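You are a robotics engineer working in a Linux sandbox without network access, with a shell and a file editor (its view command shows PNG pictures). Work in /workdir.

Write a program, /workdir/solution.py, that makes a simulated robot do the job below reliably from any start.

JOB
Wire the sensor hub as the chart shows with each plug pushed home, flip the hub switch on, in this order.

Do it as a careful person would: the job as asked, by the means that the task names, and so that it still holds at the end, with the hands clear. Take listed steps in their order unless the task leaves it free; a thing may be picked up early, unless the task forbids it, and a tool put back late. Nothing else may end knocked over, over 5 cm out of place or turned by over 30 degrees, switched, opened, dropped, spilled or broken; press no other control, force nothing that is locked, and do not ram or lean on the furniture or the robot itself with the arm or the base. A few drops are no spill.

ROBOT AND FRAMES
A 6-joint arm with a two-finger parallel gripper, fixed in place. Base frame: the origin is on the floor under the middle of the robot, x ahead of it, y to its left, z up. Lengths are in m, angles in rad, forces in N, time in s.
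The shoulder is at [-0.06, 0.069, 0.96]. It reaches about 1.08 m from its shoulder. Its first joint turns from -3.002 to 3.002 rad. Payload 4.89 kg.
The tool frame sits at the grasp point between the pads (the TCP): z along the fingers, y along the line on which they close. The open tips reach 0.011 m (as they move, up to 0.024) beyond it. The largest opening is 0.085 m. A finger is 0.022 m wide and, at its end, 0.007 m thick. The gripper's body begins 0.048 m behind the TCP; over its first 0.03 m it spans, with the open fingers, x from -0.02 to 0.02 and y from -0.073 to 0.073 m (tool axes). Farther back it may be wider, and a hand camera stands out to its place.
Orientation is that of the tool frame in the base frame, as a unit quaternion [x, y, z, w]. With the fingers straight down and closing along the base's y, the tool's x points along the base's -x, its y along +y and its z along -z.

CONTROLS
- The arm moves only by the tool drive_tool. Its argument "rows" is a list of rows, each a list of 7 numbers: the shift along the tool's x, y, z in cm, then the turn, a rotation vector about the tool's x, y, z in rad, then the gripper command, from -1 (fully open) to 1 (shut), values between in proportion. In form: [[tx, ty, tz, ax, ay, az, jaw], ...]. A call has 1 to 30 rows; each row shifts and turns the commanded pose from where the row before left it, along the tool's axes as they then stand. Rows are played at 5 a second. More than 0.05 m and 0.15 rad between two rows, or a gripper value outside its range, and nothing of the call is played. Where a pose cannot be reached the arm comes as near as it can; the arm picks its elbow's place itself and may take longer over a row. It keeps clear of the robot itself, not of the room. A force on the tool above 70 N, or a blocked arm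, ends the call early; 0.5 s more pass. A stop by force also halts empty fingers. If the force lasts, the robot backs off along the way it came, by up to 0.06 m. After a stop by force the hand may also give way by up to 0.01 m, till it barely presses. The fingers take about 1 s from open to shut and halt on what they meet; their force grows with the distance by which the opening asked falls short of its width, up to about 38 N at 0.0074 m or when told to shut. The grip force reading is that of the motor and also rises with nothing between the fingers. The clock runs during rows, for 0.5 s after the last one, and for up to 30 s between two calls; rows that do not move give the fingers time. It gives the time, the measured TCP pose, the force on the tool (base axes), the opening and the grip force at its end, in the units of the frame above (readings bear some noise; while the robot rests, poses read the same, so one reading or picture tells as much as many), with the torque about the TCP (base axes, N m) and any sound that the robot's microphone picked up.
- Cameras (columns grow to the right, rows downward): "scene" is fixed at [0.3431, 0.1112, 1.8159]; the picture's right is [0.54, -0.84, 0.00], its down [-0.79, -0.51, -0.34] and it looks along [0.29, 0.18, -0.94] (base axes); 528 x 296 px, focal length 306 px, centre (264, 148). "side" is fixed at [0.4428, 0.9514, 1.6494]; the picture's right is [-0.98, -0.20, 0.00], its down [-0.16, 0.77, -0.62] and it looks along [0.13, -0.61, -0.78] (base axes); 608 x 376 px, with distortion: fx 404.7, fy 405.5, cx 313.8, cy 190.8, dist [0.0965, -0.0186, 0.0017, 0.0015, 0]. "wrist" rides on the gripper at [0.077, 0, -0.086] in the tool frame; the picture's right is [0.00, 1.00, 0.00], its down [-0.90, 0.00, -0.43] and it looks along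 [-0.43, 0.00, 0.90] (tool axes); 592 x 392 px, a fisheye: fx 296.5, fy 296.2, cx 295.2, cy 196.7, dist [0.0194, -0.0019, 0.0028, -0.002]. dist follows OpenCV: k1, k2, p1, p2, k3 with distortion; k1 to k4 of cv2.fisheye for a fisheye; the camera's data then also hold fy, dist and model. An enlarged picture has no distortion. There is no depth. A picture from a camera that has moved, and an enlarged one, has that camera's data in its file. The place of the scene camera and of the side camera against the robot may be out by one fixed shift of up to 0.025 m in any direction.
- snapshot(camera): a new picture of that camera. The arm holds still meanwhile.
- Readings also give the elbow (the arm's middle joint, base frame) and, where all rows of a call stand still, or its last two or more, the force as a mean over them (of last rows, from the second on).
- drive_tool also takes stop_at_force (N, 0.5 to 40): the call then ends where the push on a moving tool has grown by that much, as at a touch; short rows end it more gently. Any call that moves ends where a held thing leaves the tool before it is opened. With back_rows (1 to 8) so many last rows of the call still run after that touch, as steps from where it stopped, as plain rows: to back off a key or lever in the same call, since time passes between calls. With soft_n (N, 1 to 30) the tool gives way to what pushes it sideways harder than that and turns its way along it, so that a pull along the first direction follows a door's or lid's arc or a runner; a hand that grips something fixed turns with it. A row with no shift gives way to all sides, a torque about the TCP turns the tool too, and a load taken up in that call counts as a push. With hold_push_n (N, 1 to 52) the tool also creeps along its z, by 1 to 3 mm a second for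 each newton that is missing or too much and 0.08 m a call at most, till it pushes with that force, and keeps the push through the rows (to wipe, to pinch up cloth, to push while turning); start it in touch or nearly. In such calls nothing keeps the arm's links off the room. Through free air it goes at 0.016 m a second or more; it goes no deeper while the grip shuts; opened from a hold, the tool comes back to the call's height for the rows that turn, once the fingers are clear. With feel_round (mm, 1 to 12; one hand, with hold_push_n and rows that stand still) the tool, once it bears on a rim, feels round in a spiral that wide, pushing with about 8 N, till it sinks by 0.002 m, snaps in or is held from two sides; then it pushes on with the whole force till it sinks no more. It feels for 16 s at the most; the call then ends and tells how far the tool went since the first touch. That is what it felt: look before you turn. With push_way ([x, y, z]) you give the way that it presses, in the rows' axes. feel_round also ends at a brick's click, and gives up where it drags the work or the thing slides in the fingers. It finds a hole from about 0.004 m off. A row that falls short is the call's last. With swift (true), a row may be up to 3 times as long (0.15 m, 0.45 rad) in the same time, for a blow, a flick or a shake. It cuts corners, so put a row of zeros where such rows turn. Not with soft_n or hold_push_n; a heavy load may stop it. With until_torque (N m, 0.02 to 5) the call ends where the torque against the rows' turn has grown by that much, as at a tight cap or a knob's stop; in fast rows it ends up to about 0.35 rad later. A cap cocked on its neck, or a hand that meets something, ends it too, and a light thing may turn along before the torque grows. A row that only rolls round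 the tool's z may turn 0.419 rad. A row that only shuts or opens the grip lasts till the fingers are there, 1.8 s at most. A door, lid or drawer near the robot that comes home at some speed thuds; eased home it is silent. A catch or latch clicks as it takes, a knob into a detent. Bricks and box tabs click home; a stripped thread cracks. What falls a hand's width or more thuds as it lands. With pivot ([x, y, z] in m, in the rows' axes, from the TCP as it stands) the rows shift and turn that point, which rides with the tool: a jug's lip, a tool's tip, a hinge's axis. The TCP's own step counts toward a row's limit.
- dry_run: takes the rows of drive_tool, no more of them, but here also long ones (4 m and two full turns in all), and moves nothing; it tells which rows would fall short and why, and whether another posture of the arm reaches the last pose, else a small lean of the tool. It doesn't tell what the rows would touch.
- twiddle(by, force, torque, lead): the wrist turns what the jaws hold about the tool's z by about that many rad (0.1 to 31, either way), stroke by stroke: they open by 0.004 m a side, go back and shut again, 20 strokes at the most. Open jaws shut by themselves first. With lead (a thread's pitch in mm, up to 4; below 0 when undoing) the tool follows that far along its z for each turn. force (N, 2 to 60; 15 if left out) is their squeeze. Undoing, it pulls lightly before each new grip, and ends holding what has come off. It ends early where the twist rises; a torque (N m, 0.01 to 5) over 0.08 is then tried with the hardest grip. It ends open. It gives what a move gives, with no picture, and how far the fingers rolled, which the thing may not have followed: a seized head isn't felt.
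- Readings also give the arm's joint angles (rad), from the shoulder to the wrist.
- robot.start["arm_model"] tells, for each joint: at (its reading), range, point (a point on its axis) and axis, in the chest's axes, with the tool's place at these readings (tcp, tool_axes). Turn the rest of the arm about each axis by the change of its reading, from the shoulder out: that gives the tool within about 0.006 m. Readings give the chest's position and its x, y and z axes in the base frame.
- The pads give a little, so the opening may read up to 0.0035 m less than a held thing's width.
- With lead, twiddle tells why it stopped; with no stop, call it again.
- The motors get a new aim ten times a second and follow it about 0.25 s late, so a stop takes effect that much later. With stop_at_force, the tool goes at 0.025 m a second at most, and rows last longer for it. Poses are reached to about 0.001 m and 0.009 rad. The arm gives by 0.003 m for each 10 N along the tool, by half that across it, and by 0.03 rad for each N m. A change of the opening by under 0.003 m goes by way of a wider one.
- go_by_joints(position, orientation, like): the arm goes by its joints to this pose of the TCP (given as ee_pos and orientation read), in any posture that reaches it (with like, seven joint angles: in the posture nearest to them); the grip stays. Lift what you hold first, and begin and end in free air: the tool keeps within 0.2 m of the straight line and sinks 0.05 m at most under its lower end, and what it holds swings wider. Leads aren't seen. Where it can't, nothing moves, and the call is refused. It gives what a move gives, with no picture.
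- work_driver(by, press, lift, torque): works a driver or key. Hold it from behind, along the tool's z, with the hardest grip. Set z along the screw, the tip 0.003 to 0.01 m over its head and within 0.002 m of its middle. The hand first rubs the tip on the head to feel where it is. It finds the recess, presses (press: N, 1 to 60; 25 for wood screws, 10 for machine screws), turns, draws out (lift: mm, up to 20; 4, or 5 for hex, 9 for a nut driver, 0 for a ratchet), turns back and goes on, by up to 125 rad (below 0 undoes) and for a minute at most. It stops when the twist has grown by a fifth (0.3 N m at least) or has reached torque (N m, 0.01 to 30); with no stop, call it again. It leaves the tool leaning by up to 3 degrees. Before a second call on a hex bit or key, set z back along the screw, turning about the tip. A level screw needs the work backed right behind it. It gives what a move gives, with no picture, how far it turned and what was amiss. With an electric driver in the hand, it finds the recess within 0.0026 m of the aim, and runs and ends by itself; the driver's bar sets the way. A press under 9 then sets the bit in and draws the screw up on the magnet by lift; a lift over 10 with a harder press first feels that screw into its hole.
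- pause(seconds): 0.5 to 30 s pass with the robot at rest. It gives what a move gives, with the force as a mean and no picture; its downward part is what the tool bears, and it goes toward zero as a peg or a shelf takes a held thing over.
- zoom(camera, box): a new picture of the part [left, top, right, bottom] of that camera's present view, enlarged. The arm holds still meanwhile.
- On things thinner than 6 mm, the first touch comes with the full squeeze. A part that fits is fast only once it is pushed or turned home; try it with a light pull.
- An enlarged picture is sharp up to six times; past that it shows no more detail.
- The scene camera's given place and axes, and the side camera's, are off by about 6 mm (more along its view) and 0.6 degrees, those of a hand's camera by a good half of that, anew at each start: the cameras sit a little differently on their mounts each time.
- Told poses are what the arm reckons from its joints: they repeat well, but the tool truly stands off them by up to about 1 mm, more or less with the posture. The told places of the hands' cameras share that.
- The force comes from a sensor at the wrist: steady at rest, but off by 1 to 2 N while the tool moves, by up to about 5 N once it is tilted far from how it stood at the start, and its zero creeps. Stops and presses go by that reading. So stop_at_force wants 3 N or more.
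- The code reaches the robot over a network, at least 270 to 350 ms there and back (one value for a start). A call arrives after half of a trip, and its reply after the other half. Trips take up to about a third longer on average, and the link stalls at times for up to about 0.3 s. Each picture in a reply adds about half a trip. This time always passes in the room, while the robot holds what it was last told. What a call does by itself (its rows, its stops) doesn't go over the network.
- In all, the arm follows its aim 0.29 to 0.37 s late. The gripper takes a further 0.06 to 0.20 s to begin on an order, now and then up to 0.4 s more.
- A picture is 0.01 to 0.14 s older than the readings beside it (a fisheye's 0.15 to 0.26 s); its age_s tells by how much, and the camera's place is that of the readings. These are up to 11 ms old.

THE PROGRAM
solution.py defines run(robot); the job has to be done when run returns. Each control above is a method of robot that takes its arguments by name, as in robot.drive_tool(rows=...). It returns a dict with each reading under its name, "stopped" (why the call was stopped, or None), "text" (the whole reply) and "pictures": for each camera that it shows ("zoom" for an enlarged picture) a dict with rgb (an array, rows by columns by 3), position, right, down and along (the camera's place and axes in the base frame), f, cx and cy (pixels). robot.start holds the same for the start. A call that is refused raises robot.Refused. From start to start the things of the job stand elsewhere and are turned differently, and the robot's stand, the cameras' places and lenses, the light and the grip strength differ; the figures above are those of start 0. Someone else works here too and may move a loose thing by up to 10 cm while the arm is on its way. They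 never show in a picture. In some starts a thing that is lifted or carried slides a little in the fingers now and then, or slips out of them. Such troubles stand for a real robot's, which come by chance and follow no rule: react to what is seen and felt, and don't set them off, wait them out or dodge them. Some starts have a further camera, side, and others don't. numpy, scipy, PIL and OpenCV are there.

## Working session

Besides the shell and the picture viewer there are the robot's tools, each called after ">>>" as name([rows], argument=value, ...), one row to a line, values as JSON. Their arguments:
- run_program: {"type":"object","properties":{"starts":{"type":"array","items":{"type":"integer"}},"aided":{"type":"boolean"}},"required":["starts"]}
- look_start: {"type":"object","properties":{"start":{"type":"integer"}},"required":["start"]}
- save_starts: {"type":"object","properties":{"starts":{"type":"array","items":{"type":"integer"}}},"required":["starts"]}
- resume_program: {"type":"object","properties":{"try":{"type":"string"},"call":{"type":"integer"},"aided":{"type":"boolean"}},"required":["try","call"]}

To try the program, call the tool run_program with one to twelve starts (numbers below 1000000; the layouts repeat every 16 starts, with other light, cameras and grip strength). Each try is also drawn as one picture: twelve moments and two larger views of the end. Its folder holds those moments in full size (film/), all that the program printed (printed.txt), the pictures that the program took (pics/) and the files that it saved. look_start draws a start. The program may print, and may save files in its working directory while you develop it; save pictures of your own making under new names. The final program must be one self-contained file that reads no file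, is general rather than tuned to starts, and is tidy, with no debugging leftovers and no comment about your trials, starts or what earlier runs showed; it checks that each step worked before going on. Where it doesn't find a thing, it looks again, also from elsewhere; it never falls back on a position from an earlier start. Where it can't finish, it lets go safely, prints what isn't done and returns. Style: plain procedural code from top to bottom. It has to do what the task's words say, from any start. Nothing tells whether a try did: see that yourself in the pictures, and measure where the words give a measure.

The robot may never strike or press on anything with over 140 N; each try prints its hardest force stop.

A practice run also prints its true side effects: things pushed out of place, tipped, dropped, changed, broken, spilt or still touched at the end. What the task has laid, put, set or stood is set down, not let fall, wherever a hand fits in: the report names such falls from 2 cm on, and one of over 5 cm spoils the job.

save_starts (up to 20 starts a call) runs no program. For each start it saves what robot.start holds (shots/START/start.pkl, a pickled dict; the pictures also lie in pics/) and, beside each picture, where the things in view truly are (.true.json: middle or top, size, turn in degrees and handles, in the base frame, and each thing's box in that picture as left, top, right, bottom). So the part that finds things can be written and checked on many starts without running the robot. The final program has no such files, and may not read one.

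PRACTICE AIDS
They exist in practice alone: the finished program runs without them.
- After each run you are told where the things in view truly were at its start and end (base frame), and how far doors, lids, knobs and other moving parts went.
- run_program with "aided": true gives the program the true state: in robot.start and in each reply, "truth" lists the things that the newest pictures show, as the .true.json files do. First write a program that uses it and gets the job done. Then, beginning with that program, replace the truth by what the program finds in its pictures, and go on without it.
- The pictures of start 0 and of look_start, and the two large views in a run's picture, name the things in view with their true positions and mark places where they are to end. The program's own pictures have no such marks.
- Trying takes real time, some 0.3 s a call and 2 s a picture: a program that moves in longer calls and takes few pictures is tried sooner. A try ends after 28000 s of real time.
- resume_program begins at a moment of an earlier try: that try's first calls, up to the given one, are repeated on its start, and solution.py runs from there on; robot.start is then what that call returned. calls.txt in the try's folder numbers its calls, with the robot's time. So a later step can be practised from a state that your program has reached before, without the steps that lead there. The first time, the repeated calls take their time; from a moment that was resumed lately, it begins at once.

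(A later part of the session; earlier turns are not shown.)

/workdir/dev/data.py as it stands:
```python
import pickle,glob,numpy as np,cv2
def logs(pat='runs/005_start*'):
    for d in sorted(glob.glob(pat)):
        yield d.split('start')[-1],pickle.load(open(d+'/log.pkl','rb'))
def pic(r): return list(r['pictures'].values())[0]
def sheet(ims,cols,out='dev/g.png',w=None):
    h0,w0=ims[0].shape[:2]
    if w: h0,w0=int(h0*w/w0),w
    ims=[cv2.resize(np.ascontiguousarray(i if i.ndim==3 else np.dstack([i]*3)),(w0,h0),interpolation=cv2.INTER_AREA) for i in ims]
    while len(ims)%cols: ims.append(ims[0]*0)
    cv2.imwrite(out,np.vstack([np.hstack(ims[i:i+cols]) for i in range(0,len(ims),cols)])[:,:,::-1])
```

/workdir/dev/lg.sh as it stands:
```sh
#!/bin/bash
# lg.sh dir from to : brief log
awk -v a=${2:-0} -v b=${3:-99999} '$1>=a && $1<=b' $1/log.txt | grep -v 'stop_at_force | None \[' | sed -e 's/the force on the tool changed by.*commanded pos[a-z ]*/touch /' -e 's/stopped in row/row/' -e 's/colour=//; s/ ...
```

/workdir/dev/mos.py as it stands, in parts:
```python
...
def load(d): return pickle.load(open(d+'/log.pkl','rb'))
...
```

```bash
cd /workdir; cat dev/parts/dbg_log.py dev/bl.sh dev/mos.py dev/pic.py dev/res.py; ls runs/017_start111; dev/bl.sh runs/017_start111 0 2000 0 | head -150
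```

```text
import pickle as _pk, time as _time, traceback as _tb
_LOG = []; _F = open("log.txt", "w"); _C = {}
def _fmt(v):
    if isinstance(v, dict): return "{" + " ".join(f"{k}={_fmt(x)}" for k, x in v.items() if k not in ("bench", "axes", "position", "grip", "widths", "opening")) + "}"
    if isinstance(v, np.ndarray): return "[" + " ".join(f"{x*1000:.1f}" if abs(x) < 1 and not (v.size == 4 and i == 3) else f"{x:.1f}" for i, x in enumerate(v.ravel()[:10])) + "]"
    if isinstance(v, (list, tuple)): return "(" + " ".join(_fmt(x) for x in v) + ")"
    if isinstance(v, (float, np.floating)): return f"{v:.3f}" if abs(v) < 1 else f"{v:.1f}"
    return str(v)
def _say(*a):
    _F.write(f"{_C.get('t',0):6.1f} c{_C.get('n',0):<4d}" + " ".join(x if isinstance(x, str) else _fmt(x) for x in a) + "\n"); _F.flush()
class _Proxy:
    def __init__(s, r): s.r = r; s.start = r.start; s.Refused = r.Refused
    def __getattr__(s, name):
        def call(**k):
            out = getattr(s.r, name)(**k); _C["n"] = _C.get("n", 0) + 1; _C["t"] = out.get("t", _C.get("t", 0))
            if name == "zoom":
                p = dict(out["pictures"]["zoom"]); p["rgb"] = cv2.imencode(".jpg", p["rgb"][..., ::-1], [1, 97, cv2.IMWRITE_JPEG_SAMPLING_FACTOR, cv2.IMWRITE_JPEG_SAMPLING_FACTOR_444])[1]
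                c = _C.get("cell"); _C["truth"] = out.get("truth")
                _LOG.append(dict(n=_C["n"], box=tuple(k["box"]), pic=p, truth=out.get("truth"), cell={x: (dict(c[x]) if x == "plugged" else c[x]) for x in c if x in ("origin", "axes", "mount", "plugged", "sockets", "wiring")}, pose=tool_pose(c)))
            else:
                if _C["cell"]["opening"] == SHUT: _C["w"] = out["width"] * 1000
                elif _C["cell"]["opening"] == FULL_OPENING: _C["w"] = None
                h = [l for l in out["text"].splitlines() if "heard" in l]
                if out["stopped"] or h or len(k) > 1:
                    c = dict(_C["cell"]); c["reading"] = out
                    _say("     ", ",".join(x for x in k if x != "rows"), "|", str(out["stopped"])[:90], *h, tool_pose(c)[0], "F", " ".join(f"{x:.0f}" for x in out["contact_force"]), "w", f"{out['width']*1000:.1f}")
            return out
        return call
def _true(colour, near):
    c = _C["cell"]; t = [(np.array(x["centre"]) - c["origin"]) @ c["axes"] for x in _C.get("truth") or [] if x["name"] == colour + " plug"]
    return min(t, key=lambda p: np.linalg.norm(p - near[:3])) - near[:3] if t else None
def _wrap(name, show):
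    f = globals()[name]
    def g(*a, **k):
        if a and isinstance(a[0], dict) and "robot" in a[0]: _C["cell"] = a[0]
        out = f(*a, **k); s = show(a, out)
        if s is not None: _say(name, *s)
        return out
    globals()[name] = g
_wrap("find_row", lambda a, o: [])
_wrap("measure_sockets", lambda a, o: [o[0]])
_wrap("read_chart", lambda a, o: [])
_wrap("survey", lambda a, o: [f"{p['colour'][0]}({p['middle'][0]*1000:.0f},{p['middle'][1]*1000:.0f},{p['yaw']:.0f};{p['score']:.2f})" for p in sorted(o, key=lambda p: p["colour"])])
_wrap("next_plug", lambda a, o: [o[0]["colour"], o[0]["middle"][:2], o[1], o[2]])
_wrap("draw_back", lambda a, o: [a[1][0]["colour"], a[2], a[3]])
_wrap("hole_seen", lambda a, o: [o - [0, a[1], .04]])
_wrap("close_look", lambda a, o: [o, "err", o and _true(o["colour"], o["middle"])])
_wrap("take", lambda a, o: [o, a[1], "tilt", round(float(np.degrees(np.arccos(min(1, -a[1]["axes"][2, 2]))))), "w", a[0]["reading"]["width"] * 1000 if o else _C.get("w")])
_wrap("lay_out", lambda a, o: [tool_pose(a[0])[0]])
_wrap("fit_outline", lambda a, o: None if len(a[1][0]) == 48 else [o, "rel", o[0] - np.array(a[2]), "err", min((e for e in (_true(c, o[0]) for c in COLOURS) if e is not None), key=np.linalg.norm, default=None)])
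_wrap("seated_track", lambda a, o: [a[1], len(o[1]), o[1] and o[1][-1][0][:2]])
_wrap("haul_in", lambda a, o: [tool_pose(a[0])[0], a[3]])
_wrap("pull_through", lambda a, o: None if o else [o])
_wrap("nudge_aside", lambda a, o: [])
_wrap("let_go", lambda a, o: None)
_wrap("line_up", lambda a, o: None if o else [o])
_wrap("knob_seen", lambda a, o: [o])
_wrap("plug_in", lambda a, o: [a[1], o])
_run = run
def run(robot):
    try: _run(_Proxy(robot))
    except Exception: _say(_tb.format_exc()); print(_tb.format_exc()[-600:])
    c = _C["cell"]; print("plugged", len(c["plugged"]), "setbacks", c["setbacks"], "t", _C.get("t"))
    _pk.dump(_LOG, open("log.pkl", "wb"))
#!/bin/bash
# bl.sh dir from to : very brief log
dev/lg.sh $1 ${2:-0} ${3:-99999} 400 | grep -v -e hole_seen -e 'touch : snap' -e ' fit_outline' -e '   feel ' | sed -e 's/;[01]\.[0-9]*)/)/g; s/ score=[0-9.]*//; s/ err .*//; s/the force on the tool changed[^[]*/touch /; s/stop_at_force | //; s/ready=True/R/; s/ready=False/-/; s/lean=/l/; s/\([0-9]\)\.[0-9]\([] ,}]\)/\1\2/g; s/  */ /g' | awk -v S=${4:-1} 'S==1 || !/survey/' | cut -c1-190
import sys; sys.path.insert(0,'dev')
from data import *
import S
def load(d): return pickle.load(open(d+'/log.pkl','rb'))
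def view(e):
    p=dict(e['pic']); p['rgb']=cv2.imdecode(p['rgb'],1)[...,::-1]; return S.placed(e['cell'],p,e['cell']['mount'])
def mosaic(es,step=0.002):
    pts=S.sheet_points([0.03,0.50,0.0075],-S.Y,-S.X,1.05,0.36,step)
    out=np.zeros(pts.shape,np.uint8); best=np.full(pts.shape[:2],9.)
    for e in es:
        v=view(e); im=S.sample(v,pts,cv2.GaussianBlur(v['rgb'],(0,0),step/0.002*0.7))
        d=np.linalg.norm(pts[...,:2]-v['position'][:2],axis=-1)+9*(im.max(-1)==0)
        out[d<best]=im[d<best]; best=np.minimum(best,d)
    return out
def surveys(L,d):
    last=[int(l.split()[1][1:]) for l in open(d+'/log.txt') if ' survey ' in l or l.rstrip().endswith('survey')]
    ends={'last':set(last),'all':{n-k for n in last for k in (0,2,4)}}
    out=[];cur=[]
    for e in L+[None]:
        if e and e['box']==tuple(S.SURVEY_BOX) and e['n'] in ends.get('all',()): cur.append(e)
        if e and e['n'] in ends['last'] and cur: out.append(cur); cur=[]
    return out
if __name__=='__main__':
    ims=[]
    for a in sys.argv[1:]:
        d,*r=a.split(':'); su=surveys(load('runs/'+d),'runs/'+d)
        if r: lo,hi=map(int,r); su=[s for s in su if lo<=s[-1]['n']<=hi]
        for es in su:
            m=mosaic(es); cv2.putText(m,d[-3:]+' c%d'%es[-1]['n'],(3,173),0,0.5,(200,0,200),2); ims.append(m)
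    sheet(ims,3 if len(ims)<19 else 4)
# pic.py DIR:call[:x,y] ... : the zoom pictures at or before these calls, with a mark
import sys; sys.path.insert(0,'dev')
from mos import *
ims=[]
for a in sys.argv[1:]:
    d,n,*r=a.split(':'); e=[e for e in load('runs/'+d) if e['n']<=int(n)][-1]; v=view(e); im=v['rgb'].copy()
    if r:
        p=np.array([*map(float,r[0].split(',')),7.5])/1000; c=S.project(v,p).astype(int); cv2.circle(im,tuple(c),4,(255,0,255),-1)
        k=int(.085*v['f']/np.linalg.norm(p-v['position'])); im=cv2.getRectSubPix(im,(2*k,2*k),tuple(map(float,c)))
    im=cv2.resize(im,(int(330*im.shape[1]/im.shape[0]),330),interpolation=cv2.INTER_AREA); cv2.putText(im,d[-2:]+' c%d'%e['n'],(3,20),0,0.6,(255,0,255),2); ims.append(im)
sheet(ims,4)
# res.py DIR call [body-file] : builds solution.py that resumes with the cell state of that moment
import sys,subprocess; sys.path.insert(0,'dev')
from mos import *
d,n=sys.argv[1],int(sys.argv[2]); L=load('runs/'+d); c=[e for e in L if e['n']<=n][-1]['cell']
body=open(sys.argv[3]).read() if len(sys.argv)>3 else "    wire_up(cell)\n"
r=lambda v: 'np.array(%r)'%np.asarray(v).tolist()
open('dev/parts/dbg_res.py','w').write(f'''

def _run(robot):
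    cell = {{"robot": robot, "reading": robot.start, "opening": FULL_OPENING, "heard": [], "tried": [], "setbacks": [], "drawn": [],
            "mount": {r(c['mount'])}, "origin": {r(c['origin'])}, "axes": {r(c['axes'])}, "sockets": {[float(y) for y in c['sockets']]},
            "wiring": { {k:[float(y) for y in v] for k,v in c['wiring'].items()} }, "plugged": { {float(k):v for k,v in c['plugged'].items()} }}}
    _C["cell"] = cell
{body}
def shoulder(cell):
    return (np.array([0.06, 0.0, 0.96]) - cell["origin"]) @ cell["axes"]
''')
subprocess.run(['dev/mk.sh','dbg_log','dbg_res'])
print(c['plugged'])
calls.txt
film
film.png
log.pkl
log.txt
pics
printed.txt
solution.py
 4 c2 find_row
 24 c14 measure_sockets [-277 -197 -117 -27 12 52 92 132 222 302]
 28 c16 read_chart
 61 c28 take True {yaw=-78 point=[-101 -327 2] cost=4 - way=0} tilt 0 w 4.0
 78 c33 draw_back yellow -0.186 -0.160
 111 c46 take True {yaw=-86 point=[-171 -64 2] cost=5 - way=0} tilt 0 w 4.0
 125 c51 draw_back white -0.173 -0.120
 156 c64 take True {yaw=-72 point=[-229 420 2] cost=4 - way=0} tilt 0 w 4.0
 168 c69 draw_back blue -0.170 0.070
 203 c82 take True {yaw=-78 point=[-193 457 2] cost=5 - way=0} tilt 0 w 4.0
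 213 c87 draw_back blue -0.170 0.030
 230 c94 next_plug green [-88 -46] 0.302 0
 238 c98 close_look {green [-88 -45 9] yaw=57 pitch=0.244}
 248 c102 take True {yaw=57 point=[-90 -48 9] cost=0.040 R l15 way=1} tilt 15 w 15.2
 284 c111 plug_in green True
 300 c118 next_plug green [-4 179] 0.012 -110
 307 c122 close_look {green [-14 171 7] yaw=45 pitch=-0}
 314 c126 seated_track green 47 [-25 154]
 324 c130 take True {yaw=-54 point=[-200 134 2] cost=10 - way=0} tilt 0 w 3.6
 336 c135 lay_out [-239 165 67]
 353 c142 next_plug green [-88 96] 0.012 -110
 360 c146 close_look {green [-89 96 10] yaw=-55 pitch=-10}
 370 c150 take True {yaw=-55 point=[-90 98 10] cost=0.040 R l15 way=1} tilt 4 w 15.2
 391 c158 plug_in green True
 406 c165 next_plug blue [-178 296] -0.117 0
 413 c169 close_look {blue [-178 297 8] yaw=-81 pitch=2}
 424 c173 take True {yaw=-81 point=[-179 299 8] cost=0.096 R l15 way=1} tilt 17 w 15.2
 457 c179 row 6: touch [-35 -117 58] F -2 -1 0 w 15.2
 468 c183 plug_in blue True
 482 c190 next_plug blue [-174 168] 0.092 110
 488 c194 close_look {blue [-173 168 7] yaw=0.035 pitch=0}
 500 c198 take True {yaw=-84 point=[-228 137 2] cost=5 - way=0} tilt 0 w 3.6
 507 c200 row 6: touch [-184 59 29] F -0 -1 1 w 3.6
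 514 c204 lay_out [-184 59 68]
 531 c211 next_plug blue [-198 144] 0.092 110
 539 c215 close_look {blue [-196 147 10] yaw=57 pitch=-4}
 547 c217 row 11: touch [-216 47 24] F -0 -1 2 w 24.4
 551 c220 take True {yaw=-86 point=[-217 46 2] cost=6 - way=0} tilt 0 w 3.2
 565 c225 lay_out [-198 -61 67]
 582 c232 next_plug blue [-165 30] 0.092 110
 589 c236 close_look {blue [-164 30 8] yaw=29 pitch=1}
 599 c240 take True {yaw=29 point=[-167 28 7] cost=0.104 R l15 way=1} tilt 17 w 14.8
 621 c248 plug_in blue True
 636 c255 next_plug red [-113 155] -0.197 0
 644 c259 close_look {red [-113 156 7] yaw=-84 pitch=-0}
 652 c261 row 11: touch [-116 204 28] F -0 -1 3 w 24.0
 660 c266 nudge_aside
 662 c267 row 5: touch [-116 203 28] F 0 -0 3 w 24.0
 671 c272 nudge_aside
 673 c273 row 4: touch [-116 203 28] F -1 -1 3 w 24.4
 679 c277 take False {yaw=89 point=[-116 203 2] cost=5 - way=0} tilt 0 w None
 696 c284 next_plug red [-113 153] -0.197 0
 704 c288 close_look {red [-113 155 8] yaw=-84 pitch=0.215}
 712 c290 row 9: touch [-113 167 40] F -0 -1 2 w 23.6
 720 c295 nudge_aside
 725 c298 take True {yaw=95 point=[-115 175 8] cost=4 - l15 way=-1} tilt 15 w 14.8
 738 c303 lay_out [-160 253 66]
 743 c304 row 16: touch [-157 253 133] F 4 -1 -2 w 24.4
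 762 c314 next_plug red [-143 233] -0.197 0
 770 c318 close_look {red [-144 235 7] yaw=-54 pitch=0}
 781 c322 take True {yaw=-66 point=[-170 275 2] cost=5 - way=0} tilt 0 w 3.2
 793 c327 lay_out [-158 343 66]
 809 c334 next_plug white [-254 76] -0.277 0
 816 c338 close_look {white [-253 80 19] yaw=-123 pitch=29}
 827 c342 take True {yaw=56 point=[-228 116 2] cost=5 - way=0} tilt 0 w 3.2
 839 c347 lay_out [-158 116 67]
 855 c354 next_plug white [-194 71] -0.277 0
 862 c358 close_look {white [-193 72 19] yaw=-111 pitch=24}
 873 c362 take True {yaw=68 point=[-186 89 11] cost=4 - l15 way=-1} tilt 9 w 14.8
 879 c364 row 8: touch [-139 72 31] F 0 -1 1 w 14.8
 886 c368 lay_out [-139 72 71]
 903 c375 next_plug white [-179 46] -0.277 0
 910 c379 close_look {white [-179 47 17] yaw=-113 pitch=17}
 922 c383 take True {yaw=-113 point=[-178 50 16] cost=0.065 R l15 way=1} tilt 32 w 15.2
 958 c392 plug_in white True
 973 c399 next_plug white [-8 -66] 0.053 110
 981 c403 close_look {white [-9 -63 7] yaw=-52 pitch=-0}
 991 c407 take True {yaw=-28 point=[-73 8 2] cost=6 - way=0} tilt 0 w 3.6
 992 c408 row 3: touch [-73 10 37] F 3 1 -1 w 3.6
 996 c410 pull_through False
1002 c414 lay_out [-73 10 66]
1018 c421 next_plug white [-11 -59] 0.053 110
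1024 c425 close_look {white [-12 -57 7] yaw=-54 pitch=-0}
1035 c429 take True {yaw=-54 point=[-21 -45 7] cost=6 - l15 way=1} tilt 25 w 16.0
1042 c431 row 6: touch [-111 -45 38] F 0 -0 0 w 15.2
1048 c435 lay_out [-112 -45 78]
1063 c442 next_plug white [-96 -42] 0.053 110
1071 c446 close_look {white [-97 -41 7] yaw=-25 pitch=0}
1080 c450 take True {yaw=-25 point=[-102 -38 7] cost=0.571 R l15 way=1} tilt 15 w 15.2
1095 c455 row 4: touch [-36 51 57] F 0 -0 1 w 14.8
1105 c459 plug_in white True
1133 c472 take True {yaw=54 point=[-130 373 2] cost=6 - way=0} tilt 0 w 4.0
1146 c477 draw_back red -0.170 0.070
1162 c484 next_plug yellow [-199 -291] 0.222 0
1167 c488 close_look {yellow [-198 -291 9] yaw=82 pitch=1}
1178 c492 take True {yaw=82 point=[-205 -348 2] cost=5 - way=0} tilt 0 w 3.6
1190 c497 lay_out [-152 -393 67]
1206 c504 next_plug yellow [-146 -335] 0.222 0
1215 c508 close_look {yellow [-146 -333 10] yaw=81 pitch=1}
1225 c512 take True {yaw=75 point=[-155 -390 2] cost=5 - way=0} tilt 0 w 3.6
1236 c517 lay_out [-146 -439 68]
1252 c524 next_plug yellow [-134 -383] 0.222 0
1261 c528 close_look {yellow [-134 -382 9] yaw=76 pitch=3}
1272 c532 take True {yaw=70 point=[-148 -437 2] cost=5 - way=0} tilt 0 w 3.6
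1283 c537 lay_out [-157 -487 67]
1299 c544 next_plug yellow [-140 -434] 0.222 0
1308 c548 close_look {yellow [-139 -432 9] yaw=69 pitch=3}
1319 c552 take True {yaw=69 point=[-159 -486 2] cost=4 - way=0} tilt 0 w 3.6
1330 c557 lay_out [-168 -534 67]
1346 c564 next_plug yellow [-150 -480] 0.222 0
1355 c568 close_look {yellow [-149 -477 10] yaw=66 pitch=4}
1366 c572 take True {yaw=66 point=[-149 -477 10] cost=1 R l15 way=1} tilt 19 w 15.2
1415 c581 plug_in yellow True
1429 c588 next_plug yellow [-103 -144] 0.132 -110
1435 c592 close_look {yellow [-103 -145 11] yaw=-64 pitch=-0.859}
1445 c596 take True {yaw=-58 point=[-155 -28 2] cost=7 - way=0} tilt 0 w 3.2
1451 c598 row 6: touch [-194 3 29] F 0 -1 2 w 3.2
1458 c602 lay_out [-194 3 68]
1473 c609 next_plug yellow [-133 -107] 0.132 -110
1481 c613 close_look {yellow [-133 -106 7] yaw=-61 pitch=-0}
1491 c617 take True {yaw=-61 point=[-133 -106 7] cost=1 R l15 way=1} tilt 15 w 14.8
1518 c625 plug_in yellow True
1531 c632 next_plug red [-173 318] -0.197 0
1539 c636 close_look {red [-173 319 7] yaw=-76 pitch=0}
1551 c640 take True {yaw=-76 point=[-174 322 7] cost=0.177 R l15 way=1} tilt 15 w 14.8
1593 c649 plug_in red True
1606 c656 next_plug red [-160 235] -0.028 110
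1612 c660 close_look {red [-162 238 11] yaw=100 pitch=-5}
1623 c664 take True {yaw=100 point=[-162 238 11] cost=0.339 R l15 way=1} tilt 9 w 14.8
1652 c672 plug_in red True
1684 c695 knob_seen ([50 -12 78] 44.8)
1700 c700 until_torque | None heard: click [50 -12 104] F 5 -4 0 w 9.2
1709 c705 knob_seen ([50 -12 78] -45.3)
```

```bash
cd /workdir; grep -n -e fit_outline runs/017_start111/log.txt | tail -14 | cut -c1-200; grep -n -e pop runs/017_start111/log.txt | cut -c1-200; cat runs/017_start111/printed.txt; ls runs/017_start111/film; python3 dev/mos.py 017_start111:0:700
```

```text
276:1403.1 c576 fit_outline ([-56.1 222.3 36.2 -3.8] 0.641) rel [-1.1 0.0 -3.8 -3.8] err [1.4 -0.1 -0.1]
298:1506.0 c620 fit_outline ([-54.2 133.1 36.4 3.0] 0.603) rel [0.8 0.8 -3.6 3.0] err [1.6 -0.9 -0.3]
311:1581.5 c644 fit_outline ([-54.6 -197.3 39.8 2.2] 0.591) rel [0.4 0.0 -0.2 2.2] err [1.1 -0.5 -0.7]
323:1639.8 c667 fit_outline ([-56.7 -26.7 42.1 -3.0] 0.596) rel [-1.7 0.8 2.1 -3.0] err [1.2 -0.1 -0.0]
329:1658.3 c675 fit_outline ([-14.7 -276.9 40.0 0.0] 0.432) rel [5.3 0.4 0.0 0.0] err [0.3 -0.8 1.1]
330:1660.8 c677 fit_outline ([-14.6 -197.5 40.0 0.0] 0.554) rel [5.4 -0.2 0.0 0.0] err [0.2 -0.3 1.1]
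331:1663.5 c679 fit_outline ([-15.2 -117.2 40.0 0.0] 0.514) rel [4.8 0.2 0.0 0.0] err [0.7 -0.6 0.1]
332:1666.2 c681 fit_outline ([-14.8 -27.3 40.0 0.0] 0.545) rel [5.2 0.2 0.0 0.0] err [0.3 -0.4 1.1]
333:1668.5 c683 fit_outline ([-16.2 11.5 40.0 0.0] 0.513) rel [3.8 -1.0 0.0 0.0] err [-0.4 -0.2 1.1]
334:1670.9 c685 fit_outline ([-14.2 52.5 40.0 0.0] 0.435) rel [5.8 0.0 0.0 0.0] err [-0.3 -0.3 1.1]
335:1673.2 c687 fit_outline ([-14.8 92.4 40.0 0.0] 0.512) rel [5.2 0.0 0.0 0.0] err [0.2 -0.2 1.1]
336:1675.5 c689 fit_outline ([-14.8 132.6 40.0 0.0] 0.573) rel [5.2 0.2 0.0 0.0] err [0.2 -0.3 1.1]
337:1678.2 c691 fit_outline ([-14.2 222.6 40.0 0.0] 0.541) rel [5.8 0.2 0.0 0.0] err [-0.5 -0.4 1.1]
338:1680.6 c693 fit_outline ([-17.2 302.1 40.0 0.0] 0.519) rel [2.8 -0.2 0.0 0.0] err [0.4 0.1 1.1]
The hub is wired as the chart shows and switched on.
plugged 10 setbacks ['green', 'blue', 'blue', 'red', 'red', 'red', 'white', 'white', 'white', 'white', 'yellow', 'yellow', 'yellow', 'yellow', 'yellow'] t 1711.8
00_0s.png
01_55s.png
02_100s.png
03_173s.png
04_280s.png
05_388s.png
06_614s.png
07_801s.png
08_990s.png
09_1220s.png
10_1425s.png
11_1712s.png
```

View /workdir/runs/017_start111/film.png

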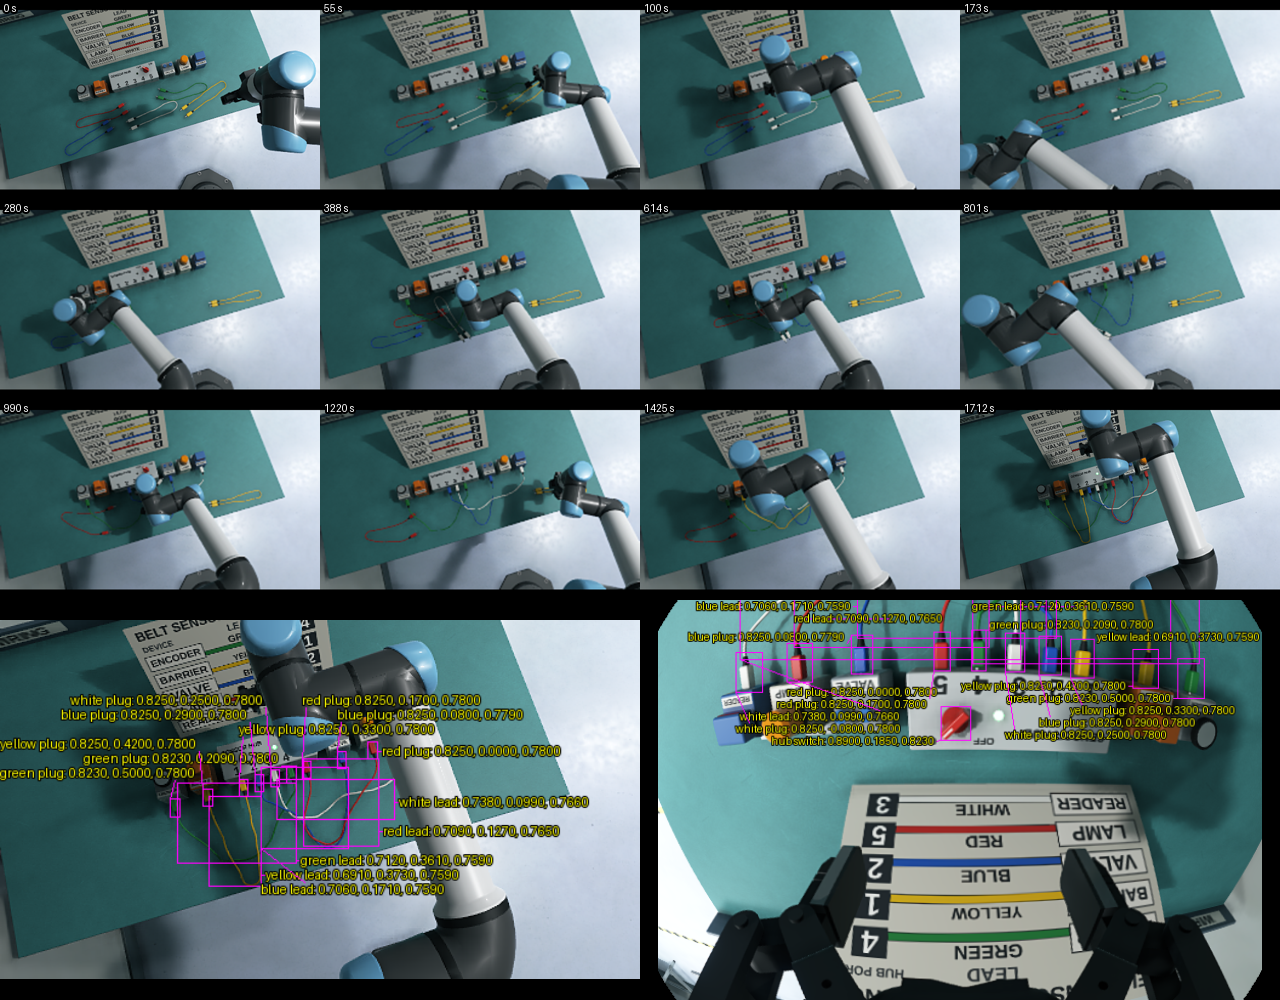

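```bash
cd /workdir; cat > dev/t22.py <<'E'
import sys; sys.path.insert(0,'dev')
from mos import *
d='runs/'+sys.argv[1]; L=load(d); last={}
for e in L:
    if not e['truth']: continue
    for x in e['truth']:
        if x['name'].endswith(' plug') and abs(x['centre'][2]-.78)<.003:
            c=np.array(x['centre']); k=(x['name'],round(c[1],2))
            v=tuple(np.round(c*1000,1))
            if last.get(k)!=v and (len(sys.argv)<3 or sys.argv[2] in x['name']): print(e['n'],x['name'],v)
            last[k]=v
E
python3 dev/t22.py 017_start111 green; sed -n '/next_plug green/,/plug_in green/p' runs/017_start111/log.txt | cut -c1-260 | head -40
```

```text
114 green plug (np.float64(825.0), np.float64(500.0), np.float64(780.0))
138 green plug (np.float64(825.0), np.float64(499.0), np.float64(780.0))
153 green plug (np.float64(785.0), np.float64(211.0), np.float64(779.0))
161 green plug (np.float64(825.0), np.float64(210.0), np.float64(780.0))
280 green plug (np.float64(824.0), np.float64(499.0), np.float64(780.0))
310 green plug (np.float64(823.0), np.float64(500.0), np.float64(780.0))
310 green plug (np.float64(824.0), np.float64(210.0), np.float64(780.0))
417 green plug (np.float64(823.0), np.float64(209.0), np.float64(780.0))
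 230.7 c94  next_plug green [-88.0 -46.5] 0.302 0
 238.0 c98  close_look {colour=green middle=[-88.4 -45.6 9.9] yaw=57.8 pitch=0.244 score=0.948} err [0.9 -0.2 -1.8]
 245.3 c100       stop_at_force | None [-92.3 -52.6 28.6] F 0 -0 1 w 23.6
 248.2 c102 take True {yaw=57.8 point=[-90.0 -48.1 9.9] cost=0.040 ready=True lean=15.0 way=1} tilt 15 w 15.2
 265.4 c103       stop_at_force | None [-76.2 271.8 157.8] F 0 -0 0 w 15.2
 270.0 c104       stop_at_force | None [-75.9 302.3 80.8] F 0 -1 0 w 15.2
 271.8 c106 fit_outline ([-55.1 303.2 37.8 0.8] 0.598) rel [-0.1 0.8 -2.2 0.8] err [0.4 0.0 0.2]
 271.8 c106 hole_seen [0.0 0.4 0.2]
 279.1 c108       stop_at_force | stopped in row 8: the force on the tool changed by as much as was asked; the commanded pos heard: snap [-22.1 301.9 61.4] F -2 0 0 w 14.8
 282.9 c110       stop_at_force | None [-31.8 301.9 99.3] F 0 -0 -0 w 24.0
 284.3 c111 plug_in green True
 300.1 c118 next_plug green [-4.8 179.5] 0.012 -110
 307.6 c122 close_look {colour=green middle=[-14.5 171.8 7.5] yaw=45.3 pitch=-0.000 score=0.630} err [1.8 -2.6 4.6]
 314.0 c126 seated_track green 47 [-25.4 154.7]
 321.2 c128       stop_at_force | None [-200.4 134.7 24.8] F 0 -1 3 w 24.4
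 324.3 c130 take True {yaw=-54.0 point=[-200.5 134.4 2.0] cost=10.5 ready=False way=0} tilt 0 w 3.6
 328.2 c131       stop_at_force | None [-238.9 166.2 45.9] F 1 -0 0 w 3.6
 330.3 c132       stop_at_force | None [-239.1 166.4 27.5] F 1 0 0 w 3.6
 334.8 c134       stop_at_force | None [-239.5 165.9 67.2] F 0 -0 -1 w 12.4
 336.1 c135 lay_out [-239.5 165.9 67.1]
 340.4 c136       stop_at_force | None [-238.3 166.1 140.0] F 3 1 -2 w 13.6
 353.0 c142 survey b(-178,296,-80;0.92) b(-142,285,-88;0.90) g(-88,97,-60;0.77) r(-95,161,-88;0.88) r(-115,155,-76;0.72) w(-245,68,-152;0.65) w(-249,100,-156;0.54) y(-200,-292,84;0.97) y(-184,-293,84;0.86)
 353.0 c142 next_plug green [-88.0 96.8] 0.012 -110
 360.4 c146 close_look {colour=green middle=[-89.1 96.0 10.4] yaw=-55.5 pitch=-10.7 score=0.907} err [-0.4 0.2 1.7]
 367.8 c148       stop_at_force | None [-91.6 100.2 30.6] F -0 -1 0 w 24.0
 370.6 c150 take True {yaw=-55.5 point=[-90.8 98.4 10.9] cost=0.040 ready=True lean=15.0 way=1} tilt 4 w 15.2
 377.1 c151       stop_at_force | None [-75.2 11.9 79.4] F 1 -1 0 w 15.2
 378.8 c153 fit_outline ([-55.6 13.3 40.6 -2.0] 0.573) rel [-0.6 0.8 0.6 -2.0] err [1.1 -0.1 -0.6]
 378.8 c153 hole_seen [0.0 0.2 0.2]
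 386.1 c155       stop_at_force | stopped in row 8: the force on the tool changed by as much as was asked; the commanded pos heard: snap [-23.0 12.0 58.0] F -2 -1 0 w 14.8
 390.5 c157       stop_at_force | None [-34.3 11.6 96.8] F 0 -0 -0 w 24.0
 391.9 c158 plug_in green True
```

```bash
cd /workdir; cat > dev/t23.py <<'E'
import sys,re,glob,numpy as np
rows=[]
for d in sorted(glob.glob('runs/017_*')+glob.glob('runs/014_*')):
    r=[]
    for l in open(d+'/log.txt'):
        m=re.search(r'fit_outline \(\[(\S+) (\S+) 40.0 0.0\] (\S+)\) rel .* err \[(\S+) ',l)
        if m: r.append([float(v) for v in m.groups()])
    r=np.array(r)
    if len(r)>=10:
        r=r[-10:]; print(d[5:],'fit',' '.join('%5.1f'%v for v in r[:,0]),'| true',' '.join('%5.1f'%v for v in r[:,0]+r[:,3]))
        rows.append(r)
R=np.vstack(rows); print(R[:,3].mean(),R[:,3].std(),np.abs(R[:,3]).max())
E
python3 dev/t23.py; dev/bl.sh runs/017_start105 0 2000 0 | grep -n -i -B8 -A6 -e 'stopped' -e ' 70' -e 'above' | head -80
```

```text
014_start82 fit -14.1 -14.6 -14.4 -14.4 -15.8 -14.3 -14.6 -15.0 -15.6 -15.0 | true -14.5 -14.6 -14.6 -14.7 -15.8 -14.9 -14.9 -14.9 -15.0 -15.1
014_start83 fit -15.2 -14.8 -15.2 -14.6 -14.7 -14.5 -14.8 -14.8 -14.6 -14.8 | true -14.5 -14.5 -14.6 -14.5 -14.5 -14.5 -14.5 -14.5 -14.5 -14.5
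014_start84 fit -14.6 -14.4 -14.2 -14.6 -14.8 -14.6 -14.2 -14.6 -14.4 -14.8 | true -13.7 -13.8 -13.8 -14.0 -14.0 -14.1 -14.1 -14.2 -14.2 -14.4
014_start85 fit -14.7 -14.4 -14.8 -14.8 -15.0 -14.4 -14.6 -14.8 -15.4 -14.6 | true -15.4 -15.4 -15.4 -15.5 -15.5 -15.5 -15.6 -15.5 -16.6 -15.7
014_start86 fit -14.4 -14.4 -14.6 -14.8 -15.2 -14.8 -15.0 -15.2 -14.8 -15.6 | true -14.9 -15.0 -15.1 -15.1 -15.2 -15.3 -15.3 -15.4 -15.4 -15.5
014_start87 fit -14.8 -14.8 -14.8 -14.6 -14.8 -14.6 -14.2 -14.8 -14.1 -14.4 | true -14.0 -13.9 -13.8 -13.8 -13.8 -13.8 -13.7 -13.7 -13.6 -13.5
014_start89 fit -14.6 -14.4 -14.2 -14.2 -14.6 -14.4 -14.2 -14.9 -14.2 -14.6 | true -15.1 -15.2 -15.2 -15.2 -15.3 -15.3 -15.3 -15.3 -15.4 -15.5
014_start90 fit -14.8 -14.8 -14.8 -15.0 -15.2 -14.7 -15.0 -15.0 -14.5 -14.8 | true -15.1 -15.2 -15.1 -15.1 -16.1 -15.1 -15.1 -15.1 -15.1 -15.1
014_start92 fit -14.5 -14.4 -14.4 -14.6 -14.6 -14.2 -14.2 -14.2 -14.0 -14.2 | true -14.3 -14.1 -14.1 -14.0 -13.9 -13.8 -13.8 -13.8 -13.6 -13.6
014_start94 fit -14.8 -14.8 -15.0 -14.2 -15.0 -14.8 -14.8 -14.6 -14.8 -14.6 | true -14.8 -14.8 -14.7 -14.7 -14.8 -14.7 -14.8 -14.8 -14.7 -14.8
014_start95 fit -15.6 -15.2 -14.8 -14.8 -15.0 -14.8 -14.8 -14.4 -14.8 -15.2 | true -16.1 -15.1 -15.2 -15.2 -15.3 -15.3 -15.3 -15.4 -15.5 -15.6
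017_start100 fit -15.0 -14.8 -14.8 -15.0 -14.8 -14.6 -14.6 -14.6 -14.6 -15.8 | true -15.0 -15.1 -15.0 -15.1 -15.1 -15.1 -15.1 -15.1 -15.2 -16.2
017_start101 fit -14.0 -14.4 -14.2 -14.2 -14.6 -14.2 -14.2 -14.4 -14.1 -14.6 | true -14.8 -14.9 -14.9 -15.0 -15.1 -15.1 -15.2 -15.2 -15.3 -15.3
017_start102 fit -15.0 -14.6 -14.8 -15.2 -14.8 -14.8 -14.6 -14.8 -14.6 -14.4 | true -15.8 -15.7 -15.7 -15.6 -15.5 -15.5 -15.5 -15.5 -15.4 -15.3
017_start104 fit -14.4 -14.2 -14.2 -15.2 -14.8 -14.6 -14.4 -14.6 -14.4 -14.8 | true -14.5 -14.5 -14.6 -14.6 -14.7 -14.8 -14.7 -14.8 -14.8 -14.8
017_start105 fit -14.8 -14.8 -15.2 -14.7 -16.4 -15.4 -14.6 -14.8 -14.6 -14.8 | true -14.8 -14.9 -14.9 -14.8 -15.8 -15.8 -14.8 -14.8 -14.8 -14.8
017_start107 fit -13.8 -14.4 -14.4 -14.2 -14.8 -14.0 -14.6 -14.2 -14.0 -14.6 | true -14.4 -14.4 -14.5 -14.4 -15.4 -14.5 -14.5 -14.5 -14.5 -14.5
017_start109 fit -14.7 -14.8 -14.4 -14.6 -14.6 -14.6 -14.4 -14.6 -14.2 -14.8 | true -15.0 -14.8 -14.8 -14.8 -14.7 -14.8 -14.7 -14.7 -14.7 -14.5
017_start111 fit -14.7 -14.6 -15.2 -14.8 -16.2 -14.2 -14.8 -14.8 -14.2 -17.2 | true -14.4 -14.4 -14.5 -14.5 -16.6 -14.5 -14.6 -14.6 -14.7 -16.8
017_start96 fit -14.6 -14.6 -14.2 -14.4 -14.6 -14.3 -14.4 -14.4 -14.4 -14.8 | true -14.1 -14.2 -14.3 -14.4 -14.4 -14.5 -14.5 -14.5 -14.5 -14.7
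017_start97 fit -14.4 -14.6 -14.4 -14.6 -14.6 -14.0 -14.4 -15.0 -15.0 -14.6 | true -15.1 -15.2 -15.2 -15.3 -15.3 -15.3 -15.3 -15.3 -15.4 -15.4
017_start98 fit -14.6 -14.8 -14.6 -14.6 -15.4 -14.8 -15.0 -15.0 -15.0 -14.8 | true -15.4 -15.5 -15.6 -15.6 -15.6 -15.7 -15.8 -15.8 -15.9 -16.0
017_start99 fit -14.8 -14.6 -14.6 -14.6 -14.6 -14.6 -14.4 -14.6 -14.6 -15.2 | true -14.3 -14.5 -14.5 -14.6 -14.6 -14.7 -14.7 -14.7 -14.8 -15.0
-0.2091304347826087 0.5170603618238166 1.3
35- 553 c208 take True {yaw=86 point=[-185 -138 9] cost=0.040 R l15 way=1} tilt 19 w 15.2
36- 586 c217 plug_in white True
37- 601 c224 next_plug white [-63 48] -0.268 -110
38- 609 c228 close_look {white [-63 49 9] yaw=43 pitch=1}
39- 616 c230 row 9: touch [-74 38 43] F -2 -2 4 w 23.5
40- 623 c234 take False {yaw=43 point=[-68 45 9] cost=1 R l15 way=1} tilt 16 w None
41- 638 c241 next_plug white [-59 50] -0.268 -110
42- 646 c245 close_look {white [-60 52 8] yaw=46 pitch=2}
43: 655 c248 | row 1: the force on the tool passed its limit at 70 N (the readings are from af [-67 48 35] F -4 -2 4 w 15.2
44- 657 c249 take True {yaw=46 point=[-60 52 8] cost=3 R l15 way=1} tilt 18 w 15.2
45- 660 c250 row 5: touch [-68 26 64] F -1 1 -2 w 15.2
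46- 664 c252 row 3: touch [-67 38 50] F -2 -2 2 w 15.2
47- 665 c253 pull_through False
48- 667 c254 row 4: touch [-67 37 46] F -3 -3 4 w 15.2
49- 674 c258 plug_in white False
50- 690 c265 next_plug white [-41 34] -0.268 -110
51- 697 c269 close_look {white [-41 34 8] yaw=32 pitch=2}
52: 708 c273 take True {yaw=32 point=[-90 4 2] cost=4 - way=0} tilt 0 w 3.5
53- 721 c278 lay_out [-176 -26 67]
54- 738 c285 next_plug white [-91 -27] -0.268 -110
55- 745 c289 close_look {white [-91 -27 7] yaw=1 pitch=0}
56- 755 c293 take True {yaw=1 point=[-94 -27 7] cost=0.113 R l15 way=1} tilt 15 w 14.7
57- 782 c301 plug_in white True
58- 796 c308 next_plug red [-153 151] -0.188 0
```

```bash
cd /workdir; awk '$1>600 && $1<700' runs/017_start105/log.txt | cut -c1-330; python3 dev/pic.py 017_start105:226:-63,49 017_start105:228:-63,49 017_start105:243:-60,52 017_start105:245:-60,52
```

```text
 601.8 c224 survey r(-153,151,-92;1.01) r(-40,208,-80;0.96) w(-64,48,40;0.68) y(-205,-392,96;0.90) y(-233,-389,92;0.87)
 601.8 c224 next_plug white [-63.6 48.0] -0.268 -110
 609.3 c228 close_look {colour=white middle=[-63.7 49.6 9.5] yaw=43.4 pitch=1.5 score=0.782} err [-1.2 0.5 -2.3]
 616.0 c230       stop_at_force | stopped in row 9: the force on the tool changed by as much as was asked; the commanded pos [-74.5 38.8 43.4] F -2 -2 4 w 23.5
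 622.0 c233       stop_at_force | None [-83.8 31.5 80.9] F -0 -1 0 w 26.8
 623.4 c234 take False {yaw=43.4 point=[-68.0 45.4 9.3] cost=1.8 ready=True lean=15.0 way=1} tilt 16 w None
 627.2 c235       stop_at_force | None [-83.5 31.3 140.0] F -1 -1 0 w 26.8
 638.8 c241 survey r(-153,152,-92;0.95) r(-40,208,-80;1.01) w(-60,51,44;0.67) y(-205,-392,96;0.92) y(-233,-388,92;0.89)
 638.8 c241 next_plug white [-59.9 50.9] -0.268 -110
 646.4 c245 close_look {colour=white middle=[-60.4 52.4 8.2] yaw=46.0 pitch=2.5 score=0.769} err [-0.4 -0.4 -1.0]
 654.0 c247       stop_at_force | None [-66.3 48.9 33.1] F -0 -1 4 w 24.0
 655.7 c248        | stopped in row 1: the force on the tool passed its limit at 70 N (the readings are from af [-67.1 48.7 35.3] F -4 -2 4 w 15.2
 657.2 c249 take True {yaw=46.0 point=[-60.4 52.4 8.2] cost=3.8 ready=True lean=15.0 way=1} tilt 18 w 15.2
 660.5 c250       stop_at_force | stopped in row 5: the force on the tool changed by as much as was asked; the commanded pos [-68.3 26.8 64.3] F -1 1 -2 w 15.2
 664.1 c252       stop_at_force | stopped in row 3: the force on the tool changed by as much as was asked; the commanded pos [-67.6 38.0 50.1] F -2 -2 2 w 15.2
 665.5 c253 pull_through False
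 667.1 c254       stop_at_force | stopped in row 4: the force on the tool changed by as much as was asked; the commanded pos [-67.0 37.7 46.4] F -3 -3 4 w 15.2
 673.2 c257       stop_at_force | None [-77.5 31.4 83.6] F -1 -1 1 w 24.0
 674.6 c258 plug_in white False
 678.5 c259       stop_at_force | None [-78.0 31.7 140.6] F -0 -1 1 w 24.0
 690.3 c265 survey r(-153,151,-92;1.00) r(-40,208,-80;0.99) w(-42,35,32;0.71) y(-233,-388,92;0.89) y(-205,-391,96;0.88)
 690.3 c265 next_plug white [-41.7 34.5] -0.268 -110
 697.9 c269 close_look {colour=white middle=[-41.9 34.8 8.7] yaw=32.2 pitch=2.7 score=0.772} err [-0.9 0.2 -1.6]
```

View /workdir/dev/g.png

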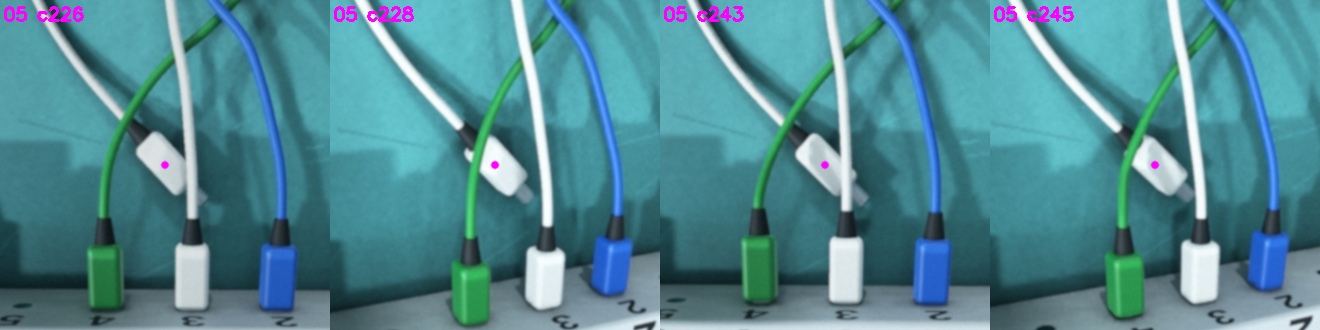

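```bash
cd /workdir; python3 dev/pic.py 017_start111:486:-200,-320 017_start111:506:-146,-360 017_start111:526:-134,-410 017_start111:546:-140,-460 017_start111:566:-150,-500 017_start111:257:-113,170 017_start111:336:-250,90 017_start111:356:-193,80; cp dev/g.png dev/g2.png; for d in runs/017_*; do echo $d $(tail -1 $d/printed.txt); done
```

```text
runs/017_start100 plugged 10 setbacks ['white', 'blue', 'yellow', 'yellow'] t 1167.2
runs/017_start101 plugged 10 setbacks ['yellow', 'yellow'] t 1066.9
runs/017_start102 plugged 10 setbacks ['yellow', 'yellow', 'yellow', 'yellow', 'yellow', 'yellow'] t 1255.9
runs/017_start104 plugged 10 setbacks ['red', 'yellow', 'yellow', 'yellow', 'yellow', 'yellow'] t 1132.4
runs/017_start105 plugged 10 setbacks ['blue', 'white', 'white', 'white', 'yellow'] t 1190.3
runs/017_start107 plugged 10 setbacks ['green', 'white', 'red', 'yellow', 'yellow', 'yellow', 'yellow', 'blue', 'yellow'] t 1448.4
runs/017_start109 plugged 10 setbacks ['red', 'yellow', 'yellow', 'blue', 'yellow', 'blue'] t 1174.8
runs/017_start111 plugged 10 setbacks ['green', 'blue', 'blue', 'red', 'red', 'red', 'white', 'white', 'white', 'white', 'yellow', 'yellow', 'yellow', 'yellow', 'yellow'] t 1711.8
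runs/017_start96 plugged 10 setbacks ['green', 'white', 'yellow', 'yellow', 'yellow', 'yellow', 'blue'] t 1349.8
runs/017_start97 plugged 10 setbacks ['white', 'red', 'yellow', 'yellow', 'yellow', 'blue'] t 1145.4
runs/017_start98 plugged 10 setbacks ['green', 'white'] t 1239.5
runs/017_start99 plugged 10 setbacks ['yellow', 'yellow', 'yellow', 'blue', 'blue'] t 1090.0
```

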